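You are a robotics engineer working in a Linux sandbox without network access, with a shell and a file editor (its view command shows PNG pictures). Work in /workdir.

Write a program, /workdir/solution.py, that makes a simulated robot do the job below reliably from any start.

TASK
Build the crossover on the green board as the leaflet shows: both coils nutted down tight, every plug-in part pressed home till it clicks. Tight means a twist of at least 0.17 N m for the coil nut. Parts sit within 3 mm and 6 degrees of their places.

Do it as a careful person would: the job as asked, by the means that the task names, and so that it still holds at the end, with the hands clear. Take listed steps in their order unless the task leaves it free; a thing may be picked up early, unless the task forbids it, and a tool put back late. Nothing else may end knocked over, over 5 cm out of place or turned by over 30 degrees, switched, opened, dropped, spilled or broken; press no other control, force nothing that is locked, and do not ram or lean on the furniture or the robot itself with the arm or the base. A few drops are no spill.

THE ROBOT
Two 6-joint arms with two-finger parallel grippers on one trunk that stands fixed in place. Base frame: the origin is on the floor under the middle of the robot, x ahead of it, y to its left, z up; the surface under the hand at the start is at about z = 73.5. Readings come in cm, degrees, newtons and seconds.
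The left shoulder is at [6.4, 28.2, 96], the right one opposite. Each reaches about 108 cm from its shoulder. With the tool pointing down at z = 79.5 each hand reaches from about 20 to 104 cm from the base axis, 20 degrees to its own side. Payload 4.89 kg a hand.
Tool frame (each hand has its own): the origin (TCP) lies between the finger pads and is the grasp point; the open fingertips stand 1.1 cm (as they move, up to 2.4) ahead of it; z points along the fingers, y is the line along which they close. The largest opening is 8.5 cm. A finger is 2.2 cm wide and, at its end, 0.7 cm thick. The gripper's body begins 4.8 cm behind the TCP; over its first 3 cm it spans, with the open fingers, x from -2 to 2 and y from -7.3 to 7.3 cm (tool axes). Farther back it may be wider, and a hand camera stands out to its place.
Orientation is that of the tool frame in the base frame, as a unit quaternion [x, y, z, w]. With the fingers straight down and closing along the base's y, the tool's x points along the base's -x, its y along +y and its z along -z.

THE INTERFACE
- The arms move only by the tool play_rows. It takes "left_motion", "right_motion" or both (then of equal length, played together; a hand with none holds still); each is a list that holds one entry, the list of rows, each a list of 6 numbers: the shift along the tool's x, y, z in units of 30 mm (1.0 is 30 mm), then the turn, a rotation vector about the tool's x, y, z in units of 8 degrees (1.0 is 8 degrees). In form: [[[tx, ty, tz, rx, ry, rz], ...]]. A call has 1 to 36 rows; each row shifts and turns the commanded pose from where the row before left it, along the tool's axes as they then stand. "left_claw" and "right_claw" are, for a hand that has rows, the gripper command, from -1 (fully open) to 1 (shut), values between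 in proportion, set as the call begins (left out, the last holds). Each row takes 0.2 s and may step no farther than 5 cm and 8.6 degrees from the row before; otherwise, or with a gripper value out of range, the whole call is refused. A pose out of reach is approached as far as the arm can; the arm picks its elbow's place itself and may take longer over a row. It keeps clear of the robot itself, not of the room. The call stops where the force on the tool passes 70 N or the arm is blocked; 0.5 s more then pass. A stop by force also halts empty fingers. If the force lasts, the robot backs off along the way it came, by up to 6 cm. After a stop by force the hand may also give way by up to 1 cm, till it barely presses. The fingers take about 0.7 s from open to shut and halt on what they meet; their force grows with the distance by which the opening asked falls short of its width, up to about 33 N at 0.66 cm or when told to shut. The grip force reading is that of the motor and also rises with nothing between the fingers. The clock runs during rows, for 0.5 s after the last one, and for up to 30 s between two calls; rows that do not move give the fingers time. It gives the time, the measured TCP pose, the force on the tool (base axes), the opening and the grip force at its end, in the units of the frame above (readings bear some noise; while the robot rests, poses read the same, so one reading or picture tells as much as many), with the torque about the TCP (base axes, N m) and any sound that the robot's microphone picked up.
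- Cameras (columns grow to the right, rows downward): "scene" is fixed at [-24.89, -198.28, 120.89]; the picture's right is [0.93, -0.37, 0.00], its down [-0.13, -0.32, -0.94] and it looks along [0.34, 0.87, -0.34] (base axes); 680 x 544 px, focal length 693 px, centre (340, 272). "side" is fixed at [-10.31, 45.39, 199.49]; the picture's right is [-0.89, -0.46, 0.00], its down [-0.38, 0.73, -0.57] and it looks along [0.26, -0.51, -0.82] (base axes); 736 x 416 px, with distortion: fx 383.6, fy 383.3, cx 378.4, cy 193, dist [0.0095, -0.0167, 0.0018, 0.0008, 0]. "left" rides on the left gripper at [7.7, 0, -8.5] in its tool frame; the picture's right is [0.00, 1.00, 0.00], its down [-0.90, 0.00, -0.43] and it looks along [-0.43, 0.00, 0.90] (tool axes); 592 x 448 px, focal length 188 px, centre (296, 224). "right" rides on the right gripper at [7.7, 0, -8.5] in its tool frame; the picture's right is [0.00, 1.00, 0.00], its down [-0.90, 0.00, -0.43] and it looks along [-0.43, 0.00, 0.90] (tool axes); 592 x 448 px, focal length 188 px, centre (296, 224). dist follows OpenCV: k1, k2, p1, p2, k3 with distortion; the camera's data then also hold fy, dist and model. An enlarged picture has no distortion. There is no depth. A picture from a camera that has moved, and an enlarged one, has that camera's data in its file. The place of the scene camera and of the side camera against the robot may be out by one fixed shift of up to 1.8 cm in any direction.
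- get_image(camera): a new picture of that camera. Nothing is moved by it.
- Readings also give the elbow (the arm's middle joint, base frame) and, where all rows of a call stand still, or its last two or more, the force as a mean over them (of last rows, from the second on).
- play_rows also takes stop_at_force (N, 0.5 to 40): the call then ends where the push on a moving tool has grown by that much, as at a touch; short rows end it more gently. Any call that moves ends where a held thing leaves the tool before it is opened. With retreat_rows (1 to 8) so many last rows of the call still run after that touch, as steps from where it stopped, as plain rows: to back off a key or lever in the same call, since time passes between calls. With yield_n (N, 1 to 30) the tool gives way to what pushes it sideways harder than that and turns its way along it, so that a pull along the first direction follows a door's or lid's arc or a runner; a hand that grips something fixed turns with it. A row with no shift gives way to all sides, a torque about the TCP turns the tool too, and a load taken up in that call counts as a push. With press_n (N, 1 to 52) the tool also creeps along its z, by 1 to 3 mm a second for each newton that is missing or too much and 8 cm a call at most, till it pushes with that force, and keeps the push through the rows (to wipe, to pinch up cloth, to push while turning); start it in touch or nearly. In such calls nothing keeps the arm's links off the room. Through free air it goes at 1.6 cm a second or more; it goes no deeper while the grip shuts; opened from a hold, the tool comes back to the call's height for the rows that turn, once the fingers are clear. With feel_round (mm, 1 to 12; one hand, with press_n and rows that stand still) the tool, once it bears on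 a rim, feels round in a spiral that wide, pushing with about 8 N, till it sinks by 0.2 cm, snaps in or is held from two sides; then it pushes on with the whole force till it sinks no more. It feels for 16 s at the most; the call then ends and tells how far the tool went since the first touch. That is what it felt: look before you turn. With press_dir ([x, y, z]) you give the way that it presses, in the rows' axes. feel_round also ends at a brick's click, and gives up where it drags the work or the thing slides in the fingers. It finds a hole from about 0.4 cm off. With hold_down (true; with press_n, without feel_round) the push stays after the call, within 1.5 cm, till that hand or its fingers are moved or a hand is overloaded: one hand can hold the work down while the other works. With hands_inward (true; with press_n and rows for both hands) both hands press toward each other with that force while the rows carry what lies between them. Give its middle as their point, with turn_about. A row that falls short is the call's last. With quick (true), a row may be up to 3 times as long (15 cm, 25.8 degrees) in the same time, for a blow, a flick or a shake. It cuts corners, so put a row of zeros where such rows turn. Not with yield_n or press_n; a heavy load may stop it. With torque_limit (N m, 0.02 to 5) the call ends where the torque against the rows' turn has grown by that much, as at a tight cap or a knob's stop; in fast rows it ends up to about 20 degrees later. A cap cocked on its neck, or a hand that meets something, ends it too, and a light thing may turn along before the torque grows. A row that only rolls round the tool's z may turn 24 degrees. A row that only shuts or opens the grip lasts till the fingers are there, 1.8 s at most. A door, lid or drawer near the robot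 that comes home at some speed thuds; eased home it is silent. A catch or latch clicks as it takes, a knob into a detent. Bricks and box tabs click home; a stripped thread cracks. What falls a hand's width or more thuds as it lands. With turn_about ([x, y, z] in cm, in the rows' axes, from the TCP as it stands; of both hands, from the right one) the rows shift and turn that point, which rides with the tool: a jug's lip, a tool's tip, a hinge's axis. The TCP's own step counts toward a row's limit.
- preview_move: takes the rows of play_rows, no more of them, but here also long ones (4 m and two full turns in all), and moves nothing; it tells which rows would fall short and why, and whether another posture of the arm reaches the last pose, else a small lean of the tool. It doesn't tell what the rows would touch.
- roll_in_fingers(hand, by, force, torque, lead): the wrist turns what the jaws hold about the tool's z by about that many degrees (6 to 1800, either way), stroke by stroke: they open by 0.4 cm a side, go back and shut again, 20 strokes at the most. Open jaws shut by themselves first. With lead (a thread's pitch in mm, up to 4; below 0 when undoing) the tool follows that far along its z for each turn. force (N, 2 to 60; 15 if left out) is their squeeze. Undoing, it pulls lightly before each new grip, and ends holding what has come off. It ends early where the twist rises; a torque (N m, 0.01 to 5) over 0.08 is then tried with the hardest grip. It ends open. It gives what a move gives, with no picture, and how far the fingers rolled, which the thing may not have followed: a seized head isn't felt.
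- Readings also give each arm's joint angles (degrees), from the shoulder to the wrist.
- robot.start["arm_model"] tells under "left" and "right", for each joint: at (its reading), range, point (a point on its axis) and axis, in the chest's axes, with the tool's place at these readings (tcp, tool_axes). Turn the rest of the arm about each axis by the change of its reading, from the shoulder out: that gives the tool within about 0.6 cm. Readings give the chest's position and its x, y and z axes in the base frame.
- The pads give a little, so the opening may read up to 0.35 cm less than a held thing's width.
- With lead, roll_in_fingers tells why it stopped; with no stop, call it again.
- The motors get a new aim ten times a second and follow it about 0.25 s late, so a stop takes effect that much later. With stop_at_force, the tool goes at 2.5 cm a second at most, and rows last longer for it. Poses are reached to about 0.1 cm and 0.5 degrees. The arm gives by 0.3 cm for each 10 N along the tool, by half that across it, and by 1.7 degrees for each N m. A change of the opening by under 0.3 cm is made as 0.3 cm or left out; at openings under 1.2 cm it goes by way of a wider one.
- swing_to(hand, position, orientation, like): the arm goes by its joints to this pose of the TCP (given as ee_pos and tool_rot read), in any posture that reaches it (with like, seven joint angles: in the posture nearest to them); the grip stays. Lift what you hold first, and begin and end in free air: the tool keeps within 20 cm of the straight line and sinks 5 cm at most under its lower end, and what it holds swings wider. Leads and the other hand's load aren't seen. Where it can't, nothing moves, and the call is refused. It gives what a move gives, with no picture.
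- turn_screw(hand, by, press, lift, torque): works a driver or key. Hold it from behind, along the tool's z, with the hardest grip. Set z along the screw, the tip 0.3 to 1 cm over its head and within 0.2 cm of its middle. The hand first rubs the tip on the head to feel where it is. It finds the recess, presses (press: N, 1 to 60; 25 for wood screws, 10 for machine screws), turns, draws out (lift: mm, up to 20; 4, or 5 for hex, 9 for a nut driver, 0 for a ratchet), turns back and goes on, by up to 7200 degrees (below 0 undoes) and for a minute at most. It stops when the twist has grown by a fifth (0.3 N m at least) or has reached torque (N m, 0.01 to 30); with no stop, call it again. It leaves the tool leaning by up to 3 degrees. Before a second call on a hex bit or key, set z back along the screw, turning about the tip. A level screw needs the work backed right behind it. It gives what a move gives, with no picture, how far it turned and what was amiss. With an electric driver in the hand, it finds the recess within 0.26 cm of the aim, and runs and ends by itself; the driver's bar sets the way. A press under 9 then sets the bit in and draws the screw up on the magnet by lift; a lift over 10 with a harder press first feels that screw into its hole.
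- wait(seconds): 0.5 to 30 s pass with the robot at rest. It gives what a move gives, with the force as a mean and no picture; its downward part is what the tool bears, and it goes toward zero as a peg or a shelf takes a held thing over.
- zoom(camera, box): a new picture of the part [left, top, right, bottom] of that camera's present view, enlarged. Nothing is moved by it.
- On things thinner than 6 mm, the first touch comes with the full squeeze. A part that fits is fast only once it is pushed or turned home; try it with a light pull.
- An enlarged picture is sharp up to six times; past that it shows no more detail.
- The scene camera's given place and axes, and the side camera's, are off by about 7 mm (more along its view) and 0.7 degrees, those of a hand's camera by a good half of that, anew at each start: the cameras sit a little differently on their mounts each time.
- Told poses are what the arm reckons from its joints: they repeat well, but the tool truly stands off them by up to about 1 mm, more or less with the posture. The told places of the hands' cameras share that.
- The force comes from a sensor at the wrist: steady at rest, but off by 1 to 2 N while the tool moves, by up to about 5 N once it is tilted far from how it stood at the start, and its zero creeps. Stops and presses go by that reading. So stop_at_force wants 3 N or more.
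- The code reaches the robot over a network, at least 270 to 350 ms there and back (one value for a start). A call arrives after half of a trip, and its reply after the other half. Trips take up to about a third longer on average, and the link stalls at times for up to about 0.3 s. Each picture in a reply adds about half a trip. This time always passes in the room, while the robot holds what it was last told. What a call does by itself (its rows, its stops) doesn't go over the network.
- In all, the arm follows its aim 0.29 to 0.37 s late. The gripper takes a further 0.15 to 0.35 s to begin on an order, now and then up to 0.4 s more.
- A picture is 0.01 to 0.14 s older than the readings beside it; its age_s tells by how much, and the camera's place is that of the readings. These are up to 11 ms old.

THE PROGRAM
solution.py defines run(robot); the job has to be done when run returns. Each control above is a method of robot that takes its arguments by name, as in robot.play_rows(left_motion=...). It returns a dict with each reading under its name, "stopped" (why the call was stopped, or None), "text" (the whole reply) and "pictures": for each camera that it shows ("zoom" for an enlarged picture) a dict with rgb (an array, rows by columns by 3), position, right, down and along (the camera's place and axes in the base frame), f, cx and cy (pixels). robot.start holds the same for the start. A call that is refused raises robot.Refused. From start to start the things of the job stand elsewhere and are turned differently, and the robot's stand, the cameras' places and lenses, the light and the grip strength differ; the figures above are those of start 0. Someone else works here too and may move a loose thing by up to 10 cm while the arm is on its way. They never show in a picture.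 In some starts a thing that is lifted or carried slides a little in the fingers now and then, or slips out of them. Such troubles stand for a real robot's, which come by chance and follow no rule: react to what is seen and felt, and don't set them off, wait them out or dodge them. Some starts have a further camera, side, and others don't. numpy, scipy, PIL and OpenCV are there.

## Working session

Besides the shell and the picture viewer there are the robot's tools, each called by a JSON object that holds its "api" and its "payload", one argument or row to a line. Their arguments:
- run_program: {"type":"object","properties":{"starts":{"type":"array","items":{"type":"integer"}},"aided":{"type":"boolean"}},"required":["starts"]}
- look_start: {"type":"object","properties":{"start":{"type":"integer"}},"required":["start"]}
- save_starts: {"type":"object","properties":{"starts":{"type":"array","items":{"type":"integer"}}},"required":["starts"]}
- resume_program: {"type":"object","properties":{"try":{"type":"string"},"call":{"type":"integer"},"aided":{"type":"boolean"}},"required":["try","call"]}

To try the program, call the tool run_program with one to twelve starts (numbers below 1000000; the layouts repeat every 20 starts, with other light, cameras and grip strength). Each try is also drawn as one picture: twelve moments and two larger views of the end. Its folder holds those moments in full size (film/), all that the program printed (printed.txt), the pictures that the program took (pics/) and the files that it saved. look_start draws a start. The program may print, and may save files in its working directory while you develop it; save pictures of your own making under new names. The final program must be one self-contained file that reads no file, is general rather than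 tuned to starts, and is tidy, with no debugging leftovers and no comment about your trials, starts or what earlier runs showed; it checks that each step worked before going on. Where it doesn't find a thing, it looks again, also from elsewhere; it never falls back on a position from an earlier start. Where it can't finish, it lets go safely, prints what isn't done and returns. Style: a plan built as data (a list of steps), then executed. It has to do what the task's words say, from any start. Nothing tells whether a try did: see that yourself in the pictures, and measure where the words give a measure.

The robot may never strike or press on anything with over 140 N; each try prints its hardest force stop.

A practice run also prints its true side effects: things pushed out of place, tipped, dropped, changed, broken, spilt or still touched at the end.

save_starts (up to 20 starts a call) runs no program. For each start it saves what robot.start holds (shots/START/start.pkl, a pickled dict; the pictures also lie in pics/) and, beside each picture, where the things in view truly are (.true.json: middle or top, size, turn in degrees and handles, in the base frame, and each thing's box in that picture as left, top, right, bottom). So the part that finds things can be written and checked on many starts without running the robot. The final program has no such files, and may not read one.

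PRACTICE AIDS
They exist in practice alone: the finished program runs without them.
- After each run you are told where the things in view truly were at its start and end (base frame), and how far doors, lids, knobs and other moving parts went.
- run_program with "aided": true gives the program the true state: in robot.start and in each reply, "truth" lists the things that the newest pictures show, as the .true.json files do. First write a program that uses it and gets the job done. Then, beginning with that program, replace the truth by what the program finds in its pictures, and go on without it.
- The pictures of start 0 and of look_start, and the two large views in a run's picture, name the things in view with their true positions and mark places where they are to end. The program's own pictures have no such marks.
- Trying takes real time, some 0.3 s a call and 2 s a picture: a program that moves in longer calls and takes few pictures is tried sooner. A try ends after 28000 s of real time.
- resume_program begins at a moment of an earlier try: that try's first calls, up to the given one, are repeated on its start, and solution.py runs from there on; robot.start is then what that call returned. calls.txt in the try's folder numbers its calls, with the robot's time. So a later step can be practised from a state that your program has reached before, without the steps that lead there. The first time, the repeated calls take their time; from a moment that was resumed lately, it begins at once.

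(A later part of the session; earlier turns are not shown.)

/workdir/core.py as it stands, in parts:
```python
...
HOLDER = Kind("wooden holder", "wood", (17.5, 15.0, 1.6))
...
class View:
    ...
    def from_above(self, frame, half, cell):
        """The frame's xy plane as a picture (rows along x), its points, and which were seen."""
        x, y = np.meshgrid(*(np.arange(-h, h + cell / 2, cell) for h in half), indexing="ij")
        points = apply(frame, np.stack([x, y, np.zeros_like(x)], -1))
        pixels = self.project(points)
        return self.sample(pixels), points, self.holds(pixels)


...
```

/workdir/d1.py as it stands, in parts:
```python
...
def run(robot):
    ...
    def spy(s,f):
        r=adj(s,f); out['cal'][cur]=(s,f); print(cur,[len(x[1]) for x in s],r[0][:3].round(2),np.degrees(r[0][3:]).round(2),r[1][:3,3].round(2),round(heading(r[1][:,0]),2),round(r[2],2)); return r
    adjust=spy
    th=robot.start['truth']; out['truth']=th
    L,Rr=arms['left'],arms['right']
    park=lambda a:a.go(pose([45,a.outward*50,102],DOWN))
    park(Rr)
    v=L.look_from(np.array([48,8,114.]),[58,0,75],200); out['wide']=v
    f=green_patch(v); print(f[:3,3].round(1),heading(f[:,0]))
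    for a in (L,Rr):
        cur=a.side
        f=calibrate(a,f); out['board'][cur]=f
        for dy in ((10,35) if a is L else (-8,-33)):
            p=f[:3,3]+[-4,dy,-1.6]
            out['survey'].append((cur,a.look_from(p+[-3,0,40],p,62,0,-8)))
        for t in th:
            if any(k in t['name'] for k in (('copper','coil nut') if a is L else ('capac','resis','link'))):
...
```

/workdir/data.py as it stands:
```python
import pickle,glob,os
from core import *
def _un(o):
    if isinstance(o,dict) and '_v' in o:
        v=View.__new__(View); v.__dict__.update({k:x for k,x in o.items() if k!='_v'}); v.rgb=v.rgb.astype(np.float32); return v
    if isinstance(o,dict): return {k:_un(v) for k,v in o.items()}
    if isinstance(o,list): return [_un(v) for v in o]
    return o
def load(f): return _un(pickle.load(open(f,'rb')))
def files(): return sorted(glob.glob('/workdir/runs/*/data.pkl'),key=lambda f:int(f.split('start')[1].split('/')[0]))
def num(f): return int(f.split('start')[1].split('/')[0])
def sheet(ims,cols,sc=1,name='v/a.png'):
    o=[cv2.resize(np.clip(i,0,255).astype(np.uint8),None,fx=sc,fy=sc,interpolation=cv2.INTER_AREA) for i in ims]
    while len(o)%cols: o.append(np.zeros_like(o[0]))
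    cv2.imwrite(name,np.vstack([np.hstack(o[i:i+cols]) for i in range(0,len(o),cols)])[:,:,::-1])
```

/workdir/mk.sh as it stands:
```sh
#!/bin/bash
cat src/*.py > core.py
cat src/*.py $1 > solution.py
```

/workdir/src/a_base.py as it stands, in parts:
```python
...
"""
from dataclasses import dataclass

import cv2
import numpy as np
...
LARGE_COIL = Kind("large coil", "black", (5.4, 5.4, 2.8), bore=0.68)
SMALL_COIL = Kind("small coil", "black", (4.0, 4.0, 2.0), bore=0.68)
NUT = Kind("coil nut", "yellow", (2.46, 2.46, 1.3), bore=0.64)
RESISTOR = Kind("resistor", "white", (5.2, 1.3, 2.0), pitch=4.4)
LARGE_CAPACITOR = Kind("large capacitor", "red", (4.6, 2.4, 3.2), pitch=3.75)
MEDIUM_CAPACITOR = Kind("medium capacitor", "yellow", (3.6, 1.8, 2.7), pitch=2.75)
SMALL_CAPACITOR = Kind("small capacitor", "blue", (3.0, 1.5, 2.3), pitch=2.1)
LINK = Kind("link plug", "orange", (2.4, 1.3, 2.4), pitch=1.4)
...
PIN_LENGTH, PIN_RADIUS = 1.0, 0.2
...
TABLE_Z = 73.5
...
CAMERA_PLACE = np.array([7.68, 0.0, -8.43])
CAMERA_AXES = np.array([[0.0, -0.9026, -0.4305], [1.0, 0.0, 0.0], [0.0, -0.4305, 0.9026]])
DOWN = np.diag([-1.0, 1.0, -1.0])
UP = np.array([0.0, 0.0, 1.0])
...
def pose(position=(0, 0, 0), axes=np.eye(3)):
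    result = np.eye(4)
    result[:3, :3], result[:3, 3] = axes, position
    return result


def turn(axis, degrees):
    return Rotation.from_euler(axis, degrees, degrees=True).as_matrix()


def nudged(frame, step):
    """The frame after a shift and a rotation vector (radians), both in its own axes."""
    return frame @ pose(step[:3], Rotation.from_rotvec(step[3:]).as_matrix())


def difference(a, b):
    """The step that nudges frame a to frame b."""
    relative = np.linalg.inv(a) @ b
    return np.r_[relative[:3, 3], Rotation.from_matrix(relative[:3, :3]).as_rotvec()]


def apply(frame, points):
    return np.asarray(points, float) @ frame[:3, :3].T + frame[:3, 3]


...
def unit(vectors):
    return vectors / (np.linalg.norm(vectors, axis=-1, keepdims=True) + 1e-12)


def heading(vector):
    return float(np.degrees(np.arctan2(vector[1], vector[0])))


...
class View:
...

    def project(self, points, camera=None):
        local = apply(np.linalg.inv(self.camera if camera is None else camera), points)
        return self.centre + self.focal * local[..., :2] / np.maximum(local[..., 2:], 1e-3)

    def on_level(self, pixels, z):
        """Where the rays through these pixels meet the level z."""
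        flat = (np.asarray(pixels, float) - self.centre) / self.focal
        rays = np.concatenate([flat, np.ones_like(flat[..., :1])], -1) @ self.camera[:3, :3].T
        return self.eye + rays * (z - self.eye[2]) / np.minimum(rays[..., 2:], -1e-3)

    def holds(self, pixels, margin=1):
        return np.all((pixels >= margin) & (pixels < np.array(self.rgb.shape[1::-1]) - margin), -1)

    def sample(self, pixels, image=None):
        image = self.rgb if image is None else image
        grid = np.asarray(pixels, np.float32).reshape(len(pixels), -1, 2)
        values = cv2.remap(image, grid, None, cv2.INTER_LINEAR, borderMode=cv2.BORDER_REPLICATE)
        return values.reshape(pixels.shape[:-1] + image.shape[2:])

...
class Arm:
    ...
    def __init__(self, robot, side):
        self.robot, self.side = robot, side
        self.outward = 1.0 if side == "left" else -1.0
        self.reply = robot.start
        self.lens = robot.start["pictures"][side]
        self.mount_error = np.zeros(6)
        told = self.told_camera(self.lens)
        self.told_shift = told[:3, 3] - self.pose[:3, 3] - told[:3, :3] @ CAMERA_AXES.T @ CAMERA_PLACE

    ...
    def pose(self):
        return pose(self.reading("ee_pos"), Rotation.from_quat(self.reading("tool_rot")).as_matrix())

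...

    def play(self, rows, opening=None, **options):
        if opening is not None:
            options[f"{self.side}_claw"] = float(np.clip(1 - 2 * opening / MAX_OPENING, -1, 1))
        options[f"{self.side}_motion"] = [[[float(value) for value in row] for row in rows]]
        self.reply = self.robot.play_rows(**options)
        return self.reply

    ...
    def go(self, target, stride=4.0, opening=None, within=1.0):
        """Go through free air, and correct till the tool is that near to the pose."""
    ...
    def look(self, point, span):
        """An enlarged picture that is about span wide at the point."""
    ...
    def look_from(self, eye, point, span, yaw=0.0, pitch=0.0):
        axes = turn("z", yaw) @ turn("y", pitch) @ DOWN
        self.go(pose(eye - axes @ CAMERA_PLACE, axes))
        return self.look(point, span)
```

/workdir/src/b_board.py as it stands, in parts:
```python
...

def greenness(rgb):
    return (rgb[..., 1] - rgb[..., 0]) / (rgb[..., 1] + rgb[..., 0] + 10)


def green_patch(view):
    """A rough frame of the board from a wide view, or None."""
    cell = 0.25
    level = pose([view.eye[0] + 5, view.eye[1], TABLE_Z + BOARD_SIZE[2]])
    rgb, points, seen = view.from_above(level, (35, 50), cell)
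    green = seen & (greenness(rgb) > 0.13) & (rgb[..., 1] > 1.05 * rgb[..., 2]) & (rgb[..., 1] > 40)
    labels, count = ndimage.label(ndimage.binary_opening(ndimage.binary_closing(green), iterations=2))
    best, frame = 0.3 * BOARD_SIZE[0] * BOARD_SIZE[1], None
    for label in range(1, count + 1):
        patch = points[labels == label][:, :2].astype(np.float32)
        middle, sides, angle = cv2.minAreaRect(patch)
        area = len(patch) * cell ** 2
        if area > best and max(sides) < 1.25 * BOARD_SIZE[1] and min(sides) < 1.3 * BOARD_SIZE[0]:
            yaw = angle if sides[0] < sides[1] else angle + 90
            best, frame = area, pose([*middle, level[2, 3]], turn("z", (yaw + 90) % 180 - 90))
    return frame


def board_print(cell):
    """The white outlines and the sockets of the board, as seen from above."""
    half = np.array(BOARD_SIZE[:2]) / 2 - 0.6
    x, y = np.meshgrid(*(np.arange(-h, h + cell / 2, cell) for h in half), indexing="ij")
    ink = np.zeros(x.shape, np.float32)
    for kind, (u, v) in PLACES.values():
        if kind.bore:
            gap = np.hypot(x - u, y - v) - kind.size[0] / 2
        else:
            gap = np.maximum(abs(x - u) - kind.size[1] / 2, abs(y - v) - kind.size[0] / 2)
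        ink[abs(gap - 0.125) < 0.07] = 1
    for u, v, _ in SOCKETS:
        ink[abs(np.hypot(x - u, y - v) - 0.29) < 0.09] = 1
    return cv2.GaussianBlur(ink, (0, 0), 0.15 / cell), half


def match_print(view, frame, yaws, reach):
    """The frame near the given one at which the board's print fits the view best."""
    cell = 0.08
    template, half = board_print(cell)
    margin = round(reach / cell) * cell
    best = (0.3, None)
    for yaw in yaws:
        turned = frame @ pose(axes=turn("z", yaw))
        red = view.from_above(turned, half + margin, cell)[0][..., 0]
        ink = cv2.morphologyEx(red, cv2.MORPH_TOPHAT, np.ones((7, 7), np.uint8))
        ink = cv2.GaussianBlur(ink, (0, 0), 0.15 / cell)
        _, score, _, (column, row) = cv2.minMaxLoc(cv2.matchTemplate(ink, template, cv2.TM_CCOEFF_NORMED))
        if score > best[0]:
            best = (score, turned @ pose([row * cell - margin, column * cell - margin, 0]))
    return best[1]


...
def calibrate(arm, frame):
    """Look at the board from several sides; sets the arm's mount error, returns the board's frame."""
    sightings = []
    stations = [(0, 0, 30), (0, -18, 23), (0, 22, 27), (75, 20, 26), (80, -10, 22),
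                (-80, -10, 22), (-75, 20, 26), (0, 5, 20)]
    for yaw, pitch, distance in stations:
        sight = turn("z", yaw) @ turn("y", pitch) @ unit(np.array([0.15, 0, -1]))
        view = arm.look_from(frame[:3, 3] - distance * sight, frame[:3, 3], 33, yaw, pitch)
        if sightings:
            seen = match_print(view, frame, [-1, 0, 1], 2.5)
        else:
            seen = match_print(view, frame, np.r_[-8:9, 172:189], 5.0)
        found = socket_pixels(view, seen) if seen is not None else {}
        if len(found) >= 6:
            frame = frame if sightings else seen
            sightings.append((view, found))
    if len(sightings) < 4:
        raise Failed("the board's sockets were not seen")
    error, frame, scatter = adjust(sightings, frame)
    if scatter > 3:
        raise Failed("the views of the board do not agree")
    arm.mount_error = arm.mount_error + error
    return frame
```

View /workdir/v/a.png

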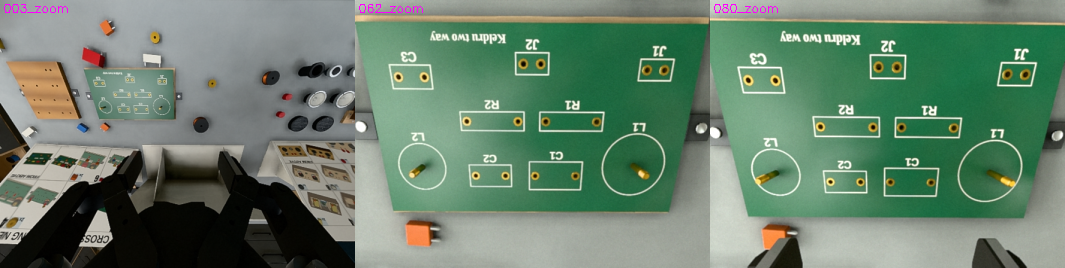

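```bash
cd /workdir; python3 - <<'EOF'
import re
p='src/a_base.py'; s=open(p).read()
s=s.replace('''DOWN = np.diag''','''ARM_LENGTH, WRIST_ASIDE, WRIST_LINK, WRIST_TO_TCP = 81.7, 13.4, 10.0, 24.2
DOWN = np.diag''')
s=s.replace('''        self.mount_error = np.zeros(6)
''','''        self.shoulder = np.add(robot.start["chest position"], robot.start["arm_model"][side]["point"][0])
        self.mount_error = np.zeros(6)
''')
s=s.replace('''    def play(self, rows''','''    def reaches(self, target, spare=1.0):
        """Whether the arm gets to this pose with some length to spare."""
        wrist = target[:3, 3] - WRIST_TO_TCP * target[:3, 2] - self.shoulder
        out = max(np.hypot(*wrist[:2]), WRIST_ASIDE)
        aside = turn("z", heading(wrist) + self.outward * np.degrees(np.arcsin(WRIST_ASIDE / out)))[:, 1]
        forearm_end = wrist + self.outward * WRIST_ASIDE * aside - WRIST_LINK * unit(np.cross(target[:3, 2], aside))
        return np.linalg.norm(forearm_end) < ARM_LENGTH - spare

    def play(self, rows''')
s=s.replace('''        axes = turn("z", yaw) @ turn("y", pitch) @ DOWN
        self.go(pose(eye - axes @ CAMERA_PLACE, axes))
        return self.look(point, span)''','''        """Take the camera to the eye, or as near to it as the arm gets, and look at the point."""
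        inward = unit((self.shoulder - eye) * [1, 1, 0])
        for step in range(40):
            axes = turn("z", yaw) @ turn("y", pitch - min(2 * step, 25)) @ DOWN
            target = pose(eye + 0.7 * step * inward - axes @ CAMERA_PLACE, axes)
            if self.reaches(target, 2.0):
                break
        self.go(target)
        return self.look(point, span)''')
open(p,'w').write(s)
p='src/b_board.py'; s=open(p).read()
s=s.replace('''def greenness(rgb):
    return (rgb[..., 1] - rgb[..., 0]) / (rgb[..., 1] + rgb[..., 0] + 10)


''','')
s=s.replace('''    green = seen & (greenness(rgb) > 0.13) & (rgb[..., 1] > 1.05 * rgb[..., 2]) & (rgb[..., 1] > 40)
''','''    hue, saturation, value = shades(rgb, table_colour(rgb[seen]))
    green = seen & (abs(hue - 135) < 40) & (saturation > 0.13) & (value > 0.15)
''')
s=s.replace('''def green_patch(view):''','''def table_colour(rgb):
    """The colour of the bare table: the usual one among the light, greyish, not overexposed pixels."""
    pixels = rgb.reshape(-1, 3)[::5]
    top = pixels.max(1)
    grey = pixels[(top - pixels.min(1) < 0.25 * top) & (top > 70) & (top < 250)]
    if len(grey) < 50:
        return np.full(3, 200.0)
    return np.median(grey[grey[:, 2] / grey[:, 0] >= np.median(grey[:, 2] / grey[:, 0])], axis=0)


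def shades(rgb, grey):
    """Hue (degrees), saturation and value, such that the given grey is neutral and of value 1."""
    return np.moveaxis(cv2.cvtColor((rgb / grey).astype(np.float32), cv2.COLOR_RGB2HSV), -1, 0)


def green_patch(view):''')
s=s.replace('''def match_print(view, frame, yaws, reach):''','''def match_print(view, frame, yaws, heights, reach):''')
s=s.replace('''    for yaw in yaws:
        turned = frame @ pose(axes=turn("z", yaw))
''','''    for yaw, height in product(yaws, heights):
        turned = frame @ pose(height * UP, turn("z", yaw))
''')
s=s.replace('''        if sightings:
            seen = match_print(view, frame, [-1, 0, 1], 2.5)
        else:
            seen = match_print(view, frame, np.r_[-8:9, 172:189], 5.0)
''','''        seen = frame if sightings else match_print(view, frame, np.r_[-8:9:2, 172:189:2], [-1.5, 0, 1.5], 6.0)
        if seen is not None:
            seen = match_print(view, seen, [-1, 0, 1], np.linspace(-2.5, 2.5, 11), 2.5)
''')
s=s.replace('''            frame = frame if sightings else seen
''','''            frame = frame if sightings else pose([*seen[:2, 3], frame[2, 3]], seen[:3, :3])
''')
open(p,'w').write(s)
p='src/a_base.py'; s=open(p).read()
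s=s.replace("from dataclasses import dataclass\n","from dataclasses import dataclass\nfrom itertools import product\n")
open(p,'w').write(s)
EOF
cat > src/c_fit.py <<'EOF'


# ---------------------------------------------------------------- fitting a part's edges

ROUNDING = 0.1
RIM, CREASE, PIN = 0, 1, 2


def behind_box(points, eye, middle, half):
    """For which points the way to the eye leads through a box that lies along the axes."""
    way = eye - points
    way = np.where(abs(way) < 1e-9, 1e-9, way)
    near, far = np.sort([(middle + sign * np.asarray(half) - points) / way for sign in (-1, 1)], axis=0)
    return np.maximum(near.max(1), 0) < np.minimum(far.min(1), 1)


def box_edges(kind, eye):
    """Points on the edges of a plug-in part that show from the eye: (points, directions, sorts)."""
    half = np.array(kind.size) / 2
    runs = []
    for axis, a, b in product(range(3), (-1, 1), (-1, 1)):
        along, first, second = np.roll(np.eye(3), -axis, axis=0) * np.array([[1], [a], [b]])
        core = (first + second) * (half - ROUNDING)
        facing = sum(normal @ (eye - core) > 0 for normal in (first, second))
        if facing:
            out = unit(first + second) if facing == 2 else unit(np.cross(along, eye - core))
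            steps = np.linspace(-1, 1, int(np.clip(8 * half[axis], 5, 24))) * (half[axis] - 0.2)
            runs.append((core + ROUNDING * out * np.sign(out @ (first + second)) + np.outer(steps, along),
                         along, CREASE if facing == 2 else RIM))
    for end, side in product((-1, 1), (-1, 1)) if kind.pitch else ():
        root = np.array([end * kind.pitch / 2, 0, -half[2]])
        out = side * unit(np.cross(UP, eye - root))
        points = root + PIN_RADIUS * out - np.outer(np.linspace(0.12, 0.62, 5), UP)
        runs.append((points[~behind_box(points, eye, 0, half + 0.03)], UP, PIN))
    return (np.concatenate([points for points, _, _ in runs]),
            np.concatenate([np.tile(along, (len(points), 1)) for points, along, _ in runs]),
            np.concatenate([np.full(len(points), sort) for points, _, sort in runs]))


def round_edges(kind, eye):
    """The same for a coil or a nut: its two rims and the mouth of its hole."""
    angles = np.linspace(0, 2 * np.pi, 48, endpoint=False)
    spokes = np.stack([np.cos(angles), np.sin(angles), np.zeros(48)], -1)
    radius, face = kind.size[0] / 2, UP * np.sign(eye[2]) * kind.size[2] / 2
    front = spokes @ eye > radius + 0.1 * np.linalg.norm(eye)
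    rays = np.concatenate([spokes, spokes[front], spokes[::3]])
    points = np.concatenate([face + radius * spokes, radius * spokes[front] - face, face + kind.bore / 2 * spokes[::3]])
    sorts = np.r_[np.where(front, CREASE, RIM), np.full(front.sum(), RIM), np.full(16, PIN)]
    return points, np.cross(UP, rays), sorts


def seen_edges(kind, frame, view, window, screens):
    """Search across each edge of the part for the nearest sharp change of colour.

    Screens are boxes (pose, half sizes) that may hide the part.  Gives the edge points (in the
    part's frame), their sorts, the picture's normals there (scaled to measure cm), the pixels
    found and the contrast there.
    """
    eye = apply(np.linalg.inv(frame), view.eye)
    points, directions, sorts = (round_edges if kind.bore else box_edges)(kind, eye)
    world = apply(frame, points)
    keep = view.holds(view.project(world), 3)
    for box, half in screens:
        inverse = np.linalg.inv(box)
        keep &= ~behind_box(apply(inverse, world), apply(inverse, view.eye), 0, half)
    if not keep.any():
        return None
    points, directions, sorts, world = points[keep], directions[keep], sorts[keep], world[keep]
    pixels = view.project(world)
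    along = unit(view.project(apply(frame, points + 0.01 * directions)) - pixels)
    normals = along[:, ::-1] * [1, -1]
    scale = view.focal / ((frame[:3, 3] - view.eye) @ view.camera[:3, 2])
    pace = max(0.015 * scale, 0.7)
    count = int(np.ceil(window * scale / pace)) + 3
    offsets = np.arange(-count, count + 1) * pace
    lines = pixels[:, None] + offsets[:, None] * normals[:, None]
    profile = np.mean([view.sample(lines + k * pace * along[:, None]) for k in (-3, -1.5, 0, 1.5, 3)], axis=0)
    profile = ndimage.gaussian_filter1d(profile, 0.8, axis=1)
    change = profile[:, 4:] - profile[:, :-4]
    tint = change - change.mean(2, keepdims=True)
    contrast = np.sqrt((change ** 2).mean(2) + 3 * (tint ** 2).mean(2))
    peaks = (contrast[:, 1:-1] >= contrast[:, :-2]) & (contrast[:, 1:-1] > contrast[:, 2:])
    nearness = np.exp(-(offsets[3:-3] / (window * scale)) ** 2)
    best = 1 + np.argmax(peaks * np.sqrt(contrast[:, 1:-1]) * nearness, axis=1)
    before, peak, after = (contrast[np.arange(len(best)), best + k] for k in (-1, 0, 1))
    fine = np.clip(0.5 * (before - after) / np.minimum(before - 2 * peak + after, -1e-6), -0.5, 0.5)
    found = pixels + (offsets[2:-2][best] + fine * pace)[:, None] * normals
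    return points, sorts, normals / scale, found, peak * peaks.any(1)


def fit_edges(kind, frame, views, leeway, windows=(0.3, 0.2, 0.12, 0.07), screens=(), pins=True):
    """Refine a part's pose; leeway (6 numbers, its own axes) tells how far it is likely to be off.

    Returns the pose and the share of the body's rim and of the pins (or hole) that the views bear out.
    """
    guess = frame
    for window in windows:
        seen = [(view, *edges) for view in views if (edges := seen_edges(kind, frame, view, window, screens))]
        if not seen:
            return frame, 0.0, 0.0
        sorts = np.concatenate([entry[2] for entry in seen])
        contrast = np.concatenate([entry[5] for entry in seen])

        def misses(trial):
            return np.concatenate([((view.project(apply(trial, points)) - found) * normals).sum(1)
                                   for view, points, _, normals, found, _ in seen])

        trust = np.array([1.0, 0.3, 0.5 * pins])[sorts] * np.clip(contrast / 20, 0, 1) ** 2 / 0.05 ** 2
        slopes = np.column_stack([(misses(nudged(frame, step)) - misses(frame)) / 1e-4 for step in 1e-4 * np.eye(6)])
        stiffness = np.diag(1 / np.asarray(leeway, float) ** 2)
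        for _ in range(6):
            miss = misses(frame)
            weighted = slopes.T * trust / (1 + (miss / (0.25 * window)) ** 2)
            frame = nudged(frame, -np.linalg.solve(weighted @ slopes + stiffness,
                                                   weighted @ miss + stiffness @ difference(guess, frame)))
    borne = np.exp(-(misses(frame) / 0.06) ** 2) * np.clip(contrast / 14, 0, 1) ** 2
    return frame, *(borne[sorts == sort].sum() / max((sorts == sort).sum(), 12) for sort in (RIM, PIN))
EOF
./mk.sh /dev/null; cat >> data.py <<'EOF'
KINDS={'large copper coil':LARGE_COIL,'small copper coil':SMALL_COIL,'coil nut':NUT,'power resistor':RESISTOR,'large capacitor':LARGE_CAPACITOR,'medium capacitor':MEDIUM_CAPACITOR,'small capacitor':SMALL_CAPACITOR,'link plug':LINK}
def true_frames(t):
    k=KINDS[t['name']]
    out=[]
    for sg in ((1,-1) if k.pitch else (1,)):
        Rm=turn('z',t['yaw'])@turn('x',sg*t['tilt'])
        out.append(pose(np.array(t['centre'])+(Rm[:,2]*PIN_LENGTH/2 if k.pitch else 0),Rm))
    return k,out
def draw(view,kind,frame,im=None):
    im=view.rgb.copy() if im is None else im
    P,_,S=(round_edges if kind.bore else box_edges)(kind,apply(np.linalg.inv(frame),view.eye))
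    for p,s in zip(view.project(apply(frame,P)),S):
        cv2.circle(im,tuple(int(round(x*8)) for x in p),14,[(255,0,255),(0,255,255),(0,200,0)][s],-1,cv2.LINE_AA,3)
    return im
EOF
cat > t1.py <<'EOF'
from data import *
import dataclasses,collections
res=collections.defaultdict(list); fits={}
for f in files():
    d=load(f)
    for i,(t,p,vs) in enumerate(d['close']):
        k,Fs=true_frames(t)
        lee=[.5,.5,.5,.2,.2,.2] if k.pitch else [.5,.5,.5,.02,.02,.01]
        r=max((fit_edges(k,F,vs,lee)+(F,) for F in Fs),key=lambda r:r[1]+r[2])
        fits[(num(f),i)]=r[0]
        # residual per direction -> size corrections
        acc=collections.defaultdict(list)
        for v in vs:
            P,S,N,fo,c=seen_edges(k,r[0],v,.15,())
            out=((v.project(apply(r[0],P))-v.project(r[0][:3,3]))*N).sum(1)
            m=((fo-v.project(apply(r[0],P)))*N).sum(1)*np.sign(out)
            if k.bore:
                for s in range(3): acc[s]+=list(m[S==s])
            else:
                h=np.array(k.size)/2
                for ax in (0,2):
                    acc[ax]+=list(m[(S==0)&(abs(P[:,ax])>h[ax]-.12)&(abs(P[:,2-ax])<h[2-ax]-.15)])
                acc[1]+=list(m[S==2]*0+((fo-v.project(apply(r[0],P)))*N).sum(1)[S==2]*np.sign((((v.project(apply(r[0],P))-v.project(apply(r[0],np.column_stack([np.sign(P[:,0])*k.pitch/2,0*P[:,0],P[:,2]]))))*N).sum(1))[S==2]))
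        res[k.name].append([*(r[0][:3,3]-r[3][:3,3]),np.degrees(np.linalg.norm(difference(r[0],r[3])[3:])),r[1],r[2]]+[np.median(acc[a]) for a in range(3)])
np.set_printoptions(precision=3,suppress=True,linewidth=150)
for k,v in res.items(): print(k,'\n med',np.median(v,0),'\n sd ',np.std(v,0),'min',np.min(v,0)[4:6])
pickle.dump(fits,open('fits.pkl','wb'))
EOF
time python3 t1.py
```

```text
large coil 
 med [-0.003 -0.035 -0.027  0.41   0.909  0.928 -0.008  0.034  0.01 ] 
 sd  [0.049 0.044 0.028 0.209 0.035 0.047 0.003 0.022 0.003] min [0.855 0.844]
small coil 
 med [ 0.025  0.005 -0.022  0.457  0.905  0.85  -0.005  0.048  0.008] 
 sd  [0.051 0.035 0.041 0.11  0.049 0.084 0.002 0.024 0.002] min [0.806 0.712]
coil nut 
 med [ 0.009 -0.019  0.029  0.23   0.745  0.96  -0.007 -0.002  0.003] 
 sd  [0.052 0.027 0.052 0.182 0.043 0.055 0.003 0.004 0.002] min [0.667 0.801]
large capacitor 
 med [ 0.018  0.006 -0.068  1.277  0.852  0.765 -0.006 -0.015 -0.005] 
 sd  [0.05  0.029 0.043 1.65  0.028 0.101 0.005 0.022 0.005] min [0.8   0.592]
medium capacitor 
 med [ 0.026  0.016 -0.024  3.14   0.888  0.706 -0.008 -0.014 -0.004] 
 sd  [0.041 0.043 0.07  1.446 0.061 0.088 0.005 0.024 0.004] min [0.725 0.624]
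small capacitor 
 med [-0.002  0.005 -0.013  1.465  0.88   0.804 -0.007 -0.01  -0.008] 
 sd  [0.045 0.04  0.066 0.433 0.034 0.053 0.004 0.007 0.006] min [0.803 0.714]
resistor 
 med [ 0.008 -0.012 -0.013  1.173  0.87   0.798 -0.006 -0.01  -0.008] 
 sd  [0.034 0.028 0.075 0.863 0.046 0.073 0.006 0.016 0.003] min [0.75  0.662]
link plug 
 med [ 0.028 -0.021  0.004  1.614  0.888  0.782 -0.005 -0.012 -0.005] 
 sd  [0.041 0.033 0.07  0.568 0.04  0.11  0.005 0.019 0.006] min [0.771 0.498]
real	0m11.447s
user	0m10.569s
sys	0m0.841s
```

```bash
cd /workdir; cat > t2.py <<'EOF'
import core
from data import *
import collections,re
fits=pickle.load(open('fits.pkl','rb'))
D=[(num(f),load(f)) for f in files()]
np.set_printoptions(precision=2,suppress=True,linewidth=150)
src=open('src/c_fit.py').read()
for rho,cw in [(.1,.3),(.1,0),(.15,0),(.2,0),(.15,.05)]:
    exec(src.replace('ROUNDING = 0.1',f'ROUNDING = {rho}').replace('[1.0, 0.3, 0.5 * pins]',f'[1.0, {cw}, 0.5 * pins]'),core.__dict__)
    res=collections.defaultdict(list)
    for n,d in D:
        for i,(t,p,vs) in enumerate(d['close']):
            k=KINDS[t['name']]
            if not k.pitch or t['tilt']!=90 or t['foot_top_z'][1]-73.5>k.size[1]+.05: continue
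            F,a,b=core.fit_edges(k,fits[(n,i)],vs,[.5,.5,.5,.2,.2,.2],windows=(.15,.1,.07))
            res[k.name].append([np.degrees(F[2,0]),np.degrees(F[2,2]),(heading(F[:,0])-t['yaw']+90)%180-90,(F[2,3]-73.5-k.size[1]/2)*10,a*10])
    print(rho,cw)
    for k,v in res.items(): print('  ',k[:8],np.mean(v,0),np.std(v,0))
EOF
python3 t2.py
```

```text
0.1 0.3
   medium c [-1.14  0.07 -0.04 -0.52  8.63] [1.03 2.19 0.49 0.78 0.64]
   small ca [-0.23 -0.38  0.48 -0.45  8.58] [0.91 1.19 0.19 0.55 0.32]
   resistor [-0.09 -0.4  -0.15 -0.36  8.66] [0.33 1.78 0.34 0.61 0.54]
   link plu [ 0.4  -0.52  0.17 -0.44  8.72] [1.   0.95 0.34 0.72 0.38]
   large ca [-0.19  0.02  0.   -0.38  8.48] [0.63 0.61 0.22 0.45 0.32]
0.1 0
   medium c [-1.13  0.51 -0.04 -0.44  8.68] [1.08 2.19 0.49 0.68 0.61]
   small ca [-0.15 -1.04  0.48 -0.48  8.57] [1.   0.75 0.19 0.57 0.34]
   resistor [ 0.02 -0.46 -0.17 -0.35  8.67] [0.41 1.82 0.33 0.6  0.54]
   link plu [ 0.25 -0.35  0.17 -0.41  8.73] [0.75 0.85 0.35 0.7  0.41]
   large ca [-0.16  0.15  0.02 -0.41  8.5 ] [0.62 0.48 0.21 0.56 0.33]
0.15 0
   medium c [-0.74  0.28 -0.12 -0.32  8.92] [1.08 1.58 0.47 0.77 0.76]
   small ca [-0.71 -0.54  0.41 -0.33  9.13] [0.91 0.55 0.3  0.55 0.41]
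   resistor [ 0.11 -0.36 -0.12 -0.1   8.81] [0.18 1.02 0.3  0.71 0.5 ]
   link plu [ 0.04 -0.11  0.14 -0.18  9.17] [0.48 0.73 0.32 0.7  0.51]
   large ca [-0.22  0.04 -0.04 -0.11  8.93] [0.63 0.24 0.24 0.54 0.4 ]
0.2 0
   medium c [-0.55  0.02 -0.23 -0.18  8.68] [0.85 1.8  0.53 0.93 0.74]
   small ca [-1.08 -0.11  0.44 -0.14  9.01] [0.92 0.84 0.36 0.5  0.4 ]
   resistor [ 0.28  0.   -0.1   0.21  8.66] [0.4  1.26 0.32 0.75 0.4 ]
   link plu [-0.03  0.3   0.16  0.01  9.01] [0.77 0.85 0.27 0.72 0.51]
   large ca [-0.3   0.03 -0.12  0.07  8.91] [0.71 0.19 0.24 0.5  0.38]
0.15 0.05
   medium c [-0.75  0.25 -0.11 -0.32  8.93] [1.06 1.55 0.47 0.77 0.77]
   small ca [-0.69 -0.59  0.41 -0.34  9.13] [0.92 0.57 0.3  0.55 0.4 ]
   resistor [ 0.11 -0.35 -0.12 -0.1   8.81] [0.19 1.03 0.3  0.7  0.5 ]
   link plu [ 0.03 -0.1   0.14 -0.19  9.18] [0.47 0.75 0.33 0.71 0.51]
   large ca [-0.21  0.04 -0.04 -0.11  8.94] [0.62 0.26 0.24 0.54 0.41]
```

```bash
cd /workdir; sed -i 's/ROUNDING = 0.1$/ROUNDING = 0.15/; s/\[1.0, 0.3, 0.5 \* pins\]/[1.0, 0.1, 0.5 * pins]/' src/c_fit.py; ./mk.sh /dev/null; python3 t1.py >/dev/null; cat > t3.py <<'EOF'
from data import *
import collections
fits=pickle.load(open('fits.pkl','rb'))
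np.set_printoptions(precision=2,suppress=True,linewidth=170)
acc=collections.defaultdict(list); ims=[]
for f in files():
    d=load(f); n=num(f)
    for i,(t,p,vs) in enumerate(d['close']):
        k=KINDS[t['name']]; F=fits[(n,i)]
        for v in vs:
            P,_,S=(round_edges if k.bore else box_edges)(k,apply(np.linalg.inv(F),v.eye))
            m=np.zeros(v.rgb.shape[:2],np.uint8); cv2.fillConvexPoly(m,cv2.convexHull(v.project(apply(F,P[S<2])).astype(np.int32)),1)
            mi=cv2.erode(m,np.ones((9,9)))>0
            g=table_colour(v.rgb); h,s,val=shades(cv2.blur(v.rgb,(3,3)),g)
            h=(h+30)%360-30
            acc[k.name].append(np.r_[np.percentile(h[mi],[10,50,90]),np.percentile(s[mi],[10,50,90]),np.percentile(val[mi],[10,50,90])])
            if k is RESISTOR and v is vs[1]:
                r=cv2.blur(v.rgb,(3,3))/g; w=(r[...,0]+r[...,1]-2*r[...,2])/(r.sum(2)+.05)*1.5
                ims+=[v.rgb,np.repeat((128+w*1000)[...,None],3,2)]
    B=d['board']['right']; v=d['survey'][3][1]
    rgb,P,seen=v.from_above(B@pose([0,-27,0]),(6,5),.2); h,s,val=shades(rgb,table_colour(v.rgb))
    acc['wood'].append(np.r_[np.percentile(h,[10,50,90]),np.percentile(s,[10,50,90]),np.percentile(val,[10,50,90])])
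for k,v in acc.items(): print(k,'\n ',np.min(v,0),'\n ',np.median(v,0),'\n ',np.max(v,0))
sheet(ims,8,.28)
EOF
python3 t3.py
```

```text
large coil 
  [-25.72   3.99  29.4    0.     0.01   0.02   0.21   0.24   0.33] 
  [ 18.86  51.42 214.44   0.02   0.04   0.76   0.31   0.37   0.56] 
  [251.3  288.17 325.11   0.39   0.44   0.96   0.81   0.93   1.01]
small coil 
  [-17.58  13.92  36.42   0.01   0.01   0.02   0.07   0.1    0.33] 
  [ 20.71  46.38 217.76   0.04   0.06   0.77   0.28   0.34   0.5 ] 
  [253.92 307.53 324.57   0.47   0.55   0.95   0.41   0.53   0.67]
coil nut 
  [28.9  30.42 40.03  0.18  0.2   0.75  0.47  0.9   0.96] 
  [40.65 41.88 42.74  0.68  0.8   0.88  0.65  1.33  1.42] 
  [43.81 46.33 47.74  0.89  0.99  0.99  1.36  1.82  1.82]
large capacitor 
  [-6.54 -4.12 -3.21  0.38  0.41  0.79  0.38  1.13  1.14] 
  [-2.1  -0.86  0.43  0.63  0.8   0.89  0.9   1.38  1.44] 
  [0.32 1.37 7.56 0.91 0.95 0.97 1.42 1.59 1.76]
medium capacitor 
  [34.78 35.67 40.69  0.33  0.35  0.59  0.56  1.18  1.18] 
  [40.74 41.44 44.47  0.6   0.63  0.87  0.85  1.41  1.42] 
  [46.18 46.65 46.99  0.88  0.94  0.98  1.63  1.82  1.96]
small capacitor 
  [206.09 206.73 208.98   0.32   0.37   0.66   0.36   1.03   1.04] 
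  [209.93 213.21 215.43   0.54   0.65   0.83   0.82   1.21   1.23] 
  [213.34 227.03 231.97   0.81   0.95   0.97   1.3    1.54   1.58]
resistor 
  [-2.69 -0.38 23.98  0.03  0.05  0.07  0.42  1.12  1.12] 
  [29.56 32.4  35.77  0.09  0.1   0.11  1.25  1.44  1.46] 
  [36.3  47.81 54.96  0.13  0.14  0.45  1.86  2.16  2.25]
link plug 
  [10.4  11.1  17.93  0.38  0.41  0.63  0.44  1.11  1.11] 
  [17.45 18.21 22.05  0.6   0.64  0.84  1.    1.36  1.37] 
  [23.77 26.5  26.86  0.88  0.97  0.98  1.72  1.98  2.01]
wood 
  [26.78 28.37 29.45  0.51  0.53  0.56  1.01  1.09  1.17] 
  [27.77 28.75 30.11  0.53  0.56  0.59  1.11  1.19  1.26] 
  [29.14 30.21 31.14  0.56  0.59  0.63  1.16  1.25  1.36]
```

View /workdir/v/a.png

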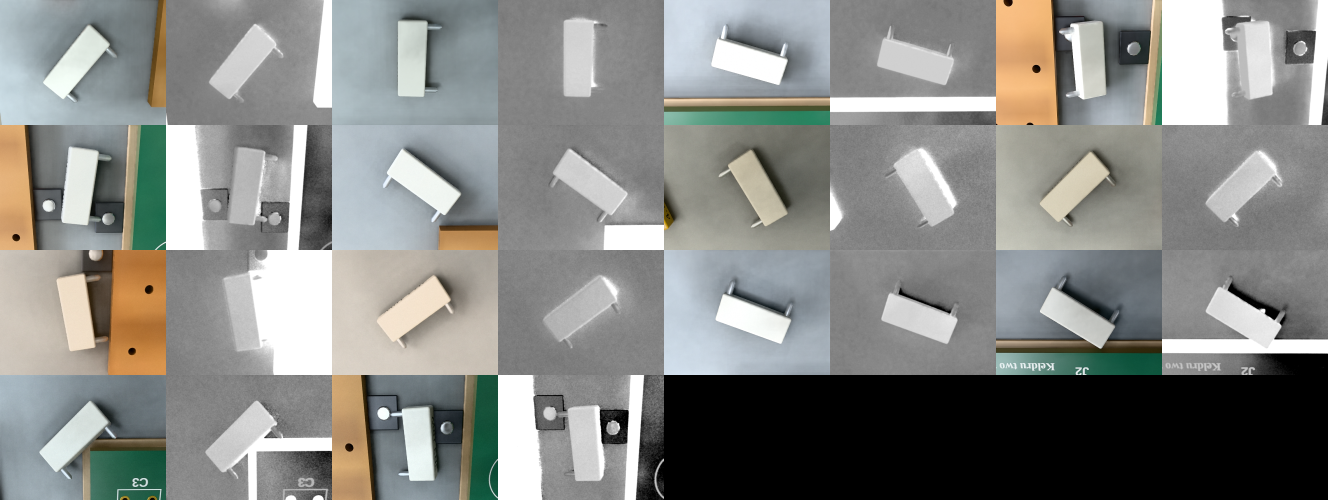

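```bash
cd /workdir
cat > src/d_find.py <<'EOF'


# ---------------------------------------------------------------- finding the parts

def ramp(values, zero, one):
    return np.clip((values - zero) / (one - zero), 0, 1)


def likeness(colour, rgb, grey):
    """How much each pixel is of the colour, from 0 to 1."""
    hue, saturation, value = shades(rgb, grey)
    if colour == "black":
        return np.maximum(ramp(value, 0.85, 0.55) * ramp(saturation, 0.6, 0.4), likeness("copper", rgb, grey))
    if colour == "white":
        warm = ramp((rgb[..., 0] / grey[0] - rgb[..., 2] / grey[2]) / (value + 0.01), 0.01, 0.05)
        return warm * ramp(saturation, 0.3, 0.2) * ramp(value, 0.9, 1.1)
    middle, width, least = {"red": (-1, 11, 0.3), "orange": (18, 10, 0.3), "copper": (17, 14, 0.4),
                            "wood": (29, 8, 0.3), "yellow": (43, 13, 0.2), "green": (135, 45, 0.13),
                            "blue": (217, 22, 0.3)}[colour]
    off = abs((hue - middle + 180) % 360 - 180)
    return ramp(off, width, width - 3) * ramp(saturation, 0.7 * least, 1.2 * least) * ramp(value, 0.08, 0.2)


def blobs(kind, view, ground):
    """Places where the view shows a blob of the kind's colour and about its size, clearest first."""
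    cell = 0.2
    middle = view.on_level(np.array(view.rgb.shape[1::-1]) / 2, TABLE_Z)
    rgb, points, seen = view.from_above(pose(middle + UP * min(kind.size)), (28, 42), cell)
    match = likeness(kind.colour, rgb, view.grey) * seen
    radius = np.sqrt(np.prod(sorted(kind.size)[1:])) / 2 / cell
    strength = ndimage.gaussian_filter(match, 0.6 * radius) - 0.8 * ndimage.gaussian_filter(match, 1.8 * radius)
    peaks = (strength == ndimage.maximum_filter(strength, int(2 * radius))) & (strength > 0.17)
    return [point for point in points[peaks][np.argsort(-strength[peaks])] if ground(point) is not None]


def face_matches(kind, views, middle, sides, reach):
    """Where a level face with these sides fits best near the middle: [(score, frame)], best first."""
    cell = 0.1
    margin = max(sides) / 2 + 0.4
    x, y = np.meshgrid(*[np.arange(-round(margin / cell), round(margin / cell) + 1) * cell] * 2, indexing="ij")
    gap = np.hypot(x, y) - sides[0] / 2 if kind.bore else np.maximum(abs(x) - sides[0] / 2, abs(y) - sides[1] / 2)
    rim = np.exp(-(gap / 0.15) ** 2)
    kernels = [rim * slope ** 2 / rim.sum() for slope in np.gradient(gap, cell)] + [(gap < -0.15) / (gap < -0.15).sum()]
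    matches = []
    for yaw in [0] if kind.bore else range(0, 180, 8):
        frame = pose(middle, turn("z", yaw))
        score = 0
        for view in views:
            rgb, points, _ = view.from_above(frame, [reach + margin] * 2, cell)
            layers = [np.minimum(np.linalg.norm(slope, axis=2) / 22, 1) for slope in np.gradient(rgb, axis=(0, 1))]
            layers.append(likeness(kind.colour, rgb, view.grey))
            across, along, inside = (cv2.matchTemplate(np.float32(layer), np.float32(kernel), cv2.TM_CCORR)
                                     for layer, kernel in zip(layers, kernels))
            score = score + (across + along) * (0.3 + inside) / len(views)
        row, column = np.unravel_index(score.argmax(), score.shape)
        matches.append((score.max(), pose(points[row + len(x) // 2, column + len(x) // 2], frame[:3, :3])))
    return sorted(matches, key=lambda match: -match[0])


def colour_share(kind, frame, views):
    """How much of the part's middle has its colour, in the view that shows it best."""
    grid = np.stack(np.meshgrid(*[np.linspace(-0.3, 0.3, 5)] * 3), -1).reshape(25, 5, 3) * kind.size
    return max(likeness(kind.colour, view.sample(view.project(apply(frame, grid))), view.grey).mean() for view in views)


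def copper_share(kind, frame, views):
    """How much of a coil's side is wound with copper, in the view that shows it best."""
    shares = []
    for view in views:
        front = unit(apply(np.linalg.inv(frame), view.eye) * [1, 1, 0]) * (kind.size[0] / 2 - 0.2)
        side = np.array([turn("z", angle) @ front for angle in range(-40, 41, 10)])[:, None] + np.outer([-0.5, 0], UP)
        shares.append(likeness("copper", view.sample(view.project(apply(frame, side))), view.grey).mean())
    return max(shares)


def locate(kind, views, near, ground, reach=2.0, screens=()):
    """The pose of a part of this kind near a point, with a mark from 0 to 1; it may lie on any side."""
    rests = [np.eye(3)] if kind.bore else [turn("x", 90), turn("x", 180), turn("y", 90)]
    leeway = [0.6, 0.6, 0.6] + ([0.05, 0.05, 0.01] if kind.bore else [0.25, 0.25, 0.25])
    guesses = []
    for rest in rests:
        extent = abs(rest) @ kind.size
        for rise in (0.0, 0.7):
            matches = face_matches(kind, views, [*near[:2], ground + extent[2] + rise], extent[:2], reach)
            guesses += [(score, face @ pose(-extent[2] / 2 * UP, rest)) for score, face in matches[:1]]
    guesses = [frame for _, frame in sorted(guesses, key=lambda guess: -guess[0])]
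    fits = [fit_edges(kind, frame, views, leeway, screens=screens, pins=bool(kind.bore)) for frame in guesses[:4]]
    best = max(fits, key=lambda fit: fit[1])
    if kind.pitch:
        for _ in range(2 if len(views) > 1 and best[1] < 0.85 else 0):
            tilted = [best[0] @ pose(axes=turn(axis, angle)) for axis in "xyz" for angle in (-17, 17)]
            best = max([best] + [fit_edges(kind, frame, views, leeway, screens=screens, pins=False) for frame in tilted],
                       key=lambda fit: fit[1])
        ways = range(0, 360, 90 if kind.size[0] == kind.size[2] else 180)
        best = max((fit_edges(kind, best[0] @ pose(axes=turn("y", way)), views, leeway, (0.12, 0.08, 0.06), screens)
                    for way in ways), key=lambda fit: fit[1] + fit[2])
    frame, rim, pins = best
    mark = (0.7 * rim + 0.3 * pins) * ramp(colour_share(kind, frame, views), 0.1, 0.5)
    return frame, mark
EOF
python3 - <<'EOF'
p='/workdir/src/a_base.py'; s=open(p).read()
s=s.replace('''    def project(self, points''','''    @cached_property
    def grey(self):
        """The colour of the bare table: the usual one among the light, greyish, cooler pixels."""
        pixels = self.rgb.reshape(-1, 3)[::5]
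        top = pixels.max(1)
        pixels = pixels[(top - pixels.min(1) < 0.3 * top) & (top > 70) & (top < 250)]
        if len(pixels) < 50:
            return np.full(3, 200.0)
        coolness = pixels[:, 2] / pixels[:, 0]
        return np.median(pixels[coolness >= np.median(coolness)], axis=0)

    def project(self, points''')
s=s.replace("from itertools","from functools import cached_property\nfrom itertools")
open(p,'w').write(s)
p='/workdir/src/b_board.py'; s=open(p).read()
a=s.index('def table_colour'); b=s.index('def shades')
s=s[:a]+s[b:]
a=s.index('def green_patch'); b=s.index('def board_print')
s=s[:a]+'''def slab(view, colour, size):
    """A rough frame on top of the slab of this colour and size in a wide view, or None."""
    cell = 0.2
    level = pose([view.eye[0] + 5, view.eye[1], TABLE_Z + size[2]])
    rgb, points, seen = view.from_above(level, (35, 50), cell)
    mask = ndimage.binary_closing(seen & (likeness(colour, rgb, view.grey) > 0.5))
    labels, count = ndimage.label(ndimage.binary_opening(ndimage.binary_fill_holes(mask), iterations=4))
    best, frame = 0.5 * size[0] * size[1], None
    for label in range(1, count + 1):
        patch = points[labels == label][:, :2].astype(np.float32)
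        middle, sides, angle = cv2.minAreaRect(patch)
        area = len(patch) * cell ** 2
        if area > best and np.all(np.sort(sides) < 1.3 * np.sort(size[:2])):
            yaw = angle if (sides[0] < sides[1]) == (size[0] < size[1]) else angle + 90
            best, frame = area, pose([*middle, level[2, 3]], turn("z", (yaw + 90) % 180 - 90))
    return frame


'''+s[b:]
open(p,'w').write(s)
EOF
sed -i 's/green_patch(v)/slab(v,"green",BOARD_SIZE)/' d1.py; ./mk.sh d1.py
cat > t4.py <<'EOF'
from data import *
import time,collections
fits=pickle.load(open('fits.pkl','rb')); rng=np.random.default_rng(0)
ms=collections.defaultdict(list); t0=time.time(); n=0
for f in files():
    d=load(f)
    for i,(t,p,vs) in enumerate(d['close']):
        k=KINDS[t['name']]; T=fits[(num(f),i)]
        F,m=locate(k,vs,p+rng.uniform(-1,1,3),73.5); n+=1
        e=np.linalg.norm(F[:3,3]-T[:3,3]); a=np.degrees(np.arccos(np.clip(F[:3,2]@T[:3,2],-1,1)))
        ms[k.name].append(m)
        if 'coil'==k.name[-4:]: ms['copper'].append(copper_share(k,F,vs))
        if e>.08 or a>3 or m<.65: print(num(f),i,k.name,round(e,2),round(a,1),round(m,2))
print((time.time()-t0)/n,n,{k:round(min(v),2) for k,v in ms.items()})
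EOF
python3 t4.py
```

```text
1.544299707784281 77 {'large coil': np.float64(0.85), 'copper': np.float32(1.0), 'small coil': np.float64(0.81), 'coil nut': np.float64(0.71), 'large capacitor': np.float64(0.72), 'medium capacitor': np.float64(0.77), 'small capacitor': np.float64(0.83), 'resistor': np.float64(0.77), 'link plug': np.float64(0.72)}
```

```bash
cd /workdir; cat > t5.py <<'EOF'
from data import *
import time,collections
np.set_printoptions(precision=2,suppress=True,linewidth=170)
fits=pickle.load(open('fits.pkl','rb'))
t0=time.time(); good=collections.defaultdict(list); bad=collections.defaultdict(list)
for f in files():
    d=load(f); B=d['board']['right']; n=num(f)
    vs=[v for s,v in d['survey'] if s=='right']
    H=slab(vs[1],'wood',HOLDER.size)
    H2,a,_=fit_edges(HOLDER,H@pose([0,0,-.8]),vs,[1,1,.05,.005,.005,.05],(.8,.4,.2,.12))
    print(n,'holder',(H[:3,3]-B[:3,3]),H2[:3,3]-B[:3,3],round(heading(H2[:,0]),1),round(a,2))
    def ground(p):
        q=p-B[:3,3]
        return 73.5 if -30<q[0]<20 and abs(q[1])<56 else None
    for k in set(KINDS.values()):
        T=[fits[(n,i)] for i,c in enumerate(d['close']) if KINDS[c[0]['name']] is k]; got=[0]*len(T); er=[0]*len(T)
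        for s,v in d['survey']:
            if (s=='left')!=bool(k.bore): continue
            for p in blobs(k,v,ground)[:5]:
                F,m=locate(k,[v],p,73.5,1.0)
                e=[np.linalg.norm(F[:2,3]-t[:2,3]) for t in T]; j=int(np.argmin(e))
                if e[j]<1.2:
                    if m>got[j]: got[j]=m; er[j]=e[j]
                else: bad[k.name].append((round(float(m),2),n,tuple((F[:2,3]-B[:2,3]).round().tolist())))
        good[k.name]+=[(round(float(g),2),n,round(float(e),2)) for g,e in zip(got,er)]
for k in good: print(k,sorted(good[k])[:3],'maxerr',max(g[2] for g in good[k]),'| false',len(bad[k]),sorted(bad[k])[::-1][:3])
print(time.time()-t0)
EOF
python3 t5.py
cat > g2.py <<'EOF'
from data import *
d=load(files()[1]); vs=[c[2] for c in d['close'] if c[0]['tilt']==113][0]; B=d['board']['right']
ims=[]
for z in (.3,.7,1.6):
    o=[v.from_above(B@pose([0,-16.5,z-1.6]),(3.5,4.5),.025)[0] for v in vs]
    m=np.mean(o,0)
    for k in range(0,m.shape[1],40): m[:8,k]=(255,0,255)
    for k in range(20,m.shape[0],40): m[k,-8:]=(255,0,255)
    ims.append(m)
sheet(ims,3)
EOF
python3 g2.py
```

```text
0 holder [ -1.11 -28.54  -0.06] [ -0.98 -28.5   -0.89] 0.1 0.8
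1 holder [ -0.98 -28.43   0.06] [ -0.89 -28.47  -0.92] 0.4 0.64
2 holder [ -1.01 -28.46  -0.05] [ -0.99 -28.52  -0.88] 0.2 0.67
9 holder [ -1.   -28.41  -0.11] [ -1.08 -28.49  -0.87] 0.1 0.77
13 holder [ -0.95 -28.48   0.01] [ -0.98 -28.49  -0.83] 0.2 0.69
15 holder [ -1.05 -28.48   0.08] [ -1.02 -28.48  -0.84] -0.0 0.66
16 holder [ -1.12 -28.5    0.04] [ -1.03 -28.48  -0.86] 0.0 0.71
large coil [(0.71, 13, 0.17), (0.75, 16, 0.09), (0.8, 15, 0.05)] maxerr 0.38 | false 56 [(0.43, 16, (3.0, 9.0)), (0.27, 2, (8.0, -4.0)), (0.25, 13, (5.0, -23.0))]
coil nut [(0.46, 15, 0.16), (0.48, 16, 0.16), (0.49, 1, 1.03)] maxerr 1.03 | false 39 [(0.33, 16, (-3.0, -21.0)), (0.25, 13, (9.0, -13.0)), (0.24, 1, (-24.0, 33.0))]
link plug [(0.0, 16, 0.0), (0.64, 1, 0.14), (0.69, 1, 0.09)] maxerr 0.26 | false 36 [(0.44, 15, (-9.0, -22.0)), (0.43, 16, (5.0, -22.0)), (0.4, 9, (-9.0, -22.0))]
resistor [(0.0, 13, 0.0), (0.63, 9, 0.06), (0.66, 13, 0.11)] maxerr 0.37 | false 47 [(0.5, 0, (17.0, -43.0)), (0.49, 2, (18.0, -15.0)), (0.46, 2, (20.0, -5.0))]
large capacitor [(0.59, 0, 0.34), (0.65, 13, 0.13), (0.67, 9, 0.08)] maxerr 0.34 | false 1 [(0.38, 9, (0.0, -38.0))]
small coil [(0.71, 13, 0.43), (0.73, 16, 0.47), (0.74, 2, 0.23)] maxerr 0.47 | false 54 [(0.32, 16, (5.0, -22.0)), (0.3, 2, (5.0, -22.0)), (0.29, 9, (5.0, -22.0))]
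small capacitor [(0.65, 2, 0.14), (0.65, 15, 0.15), (0.66, 0, 0.14)] maxerr 0.34 | false 2 [(0.23, 15, (1.0, 21.0)), (0.15, 15, (-0.0, 13.0))]
medium capacitor [(0.69, 13, 0.12), (0.69, 15, 0.12), (0.7, 9, 0.15)] maxerr 0.25 | false 50 [(0.55, 1, (-25.0, -11.0)), (0.53, 0, (-24.0, -2.0)), (0.52, 0, (-24.0, -19.0))]
146.8720829486847
```

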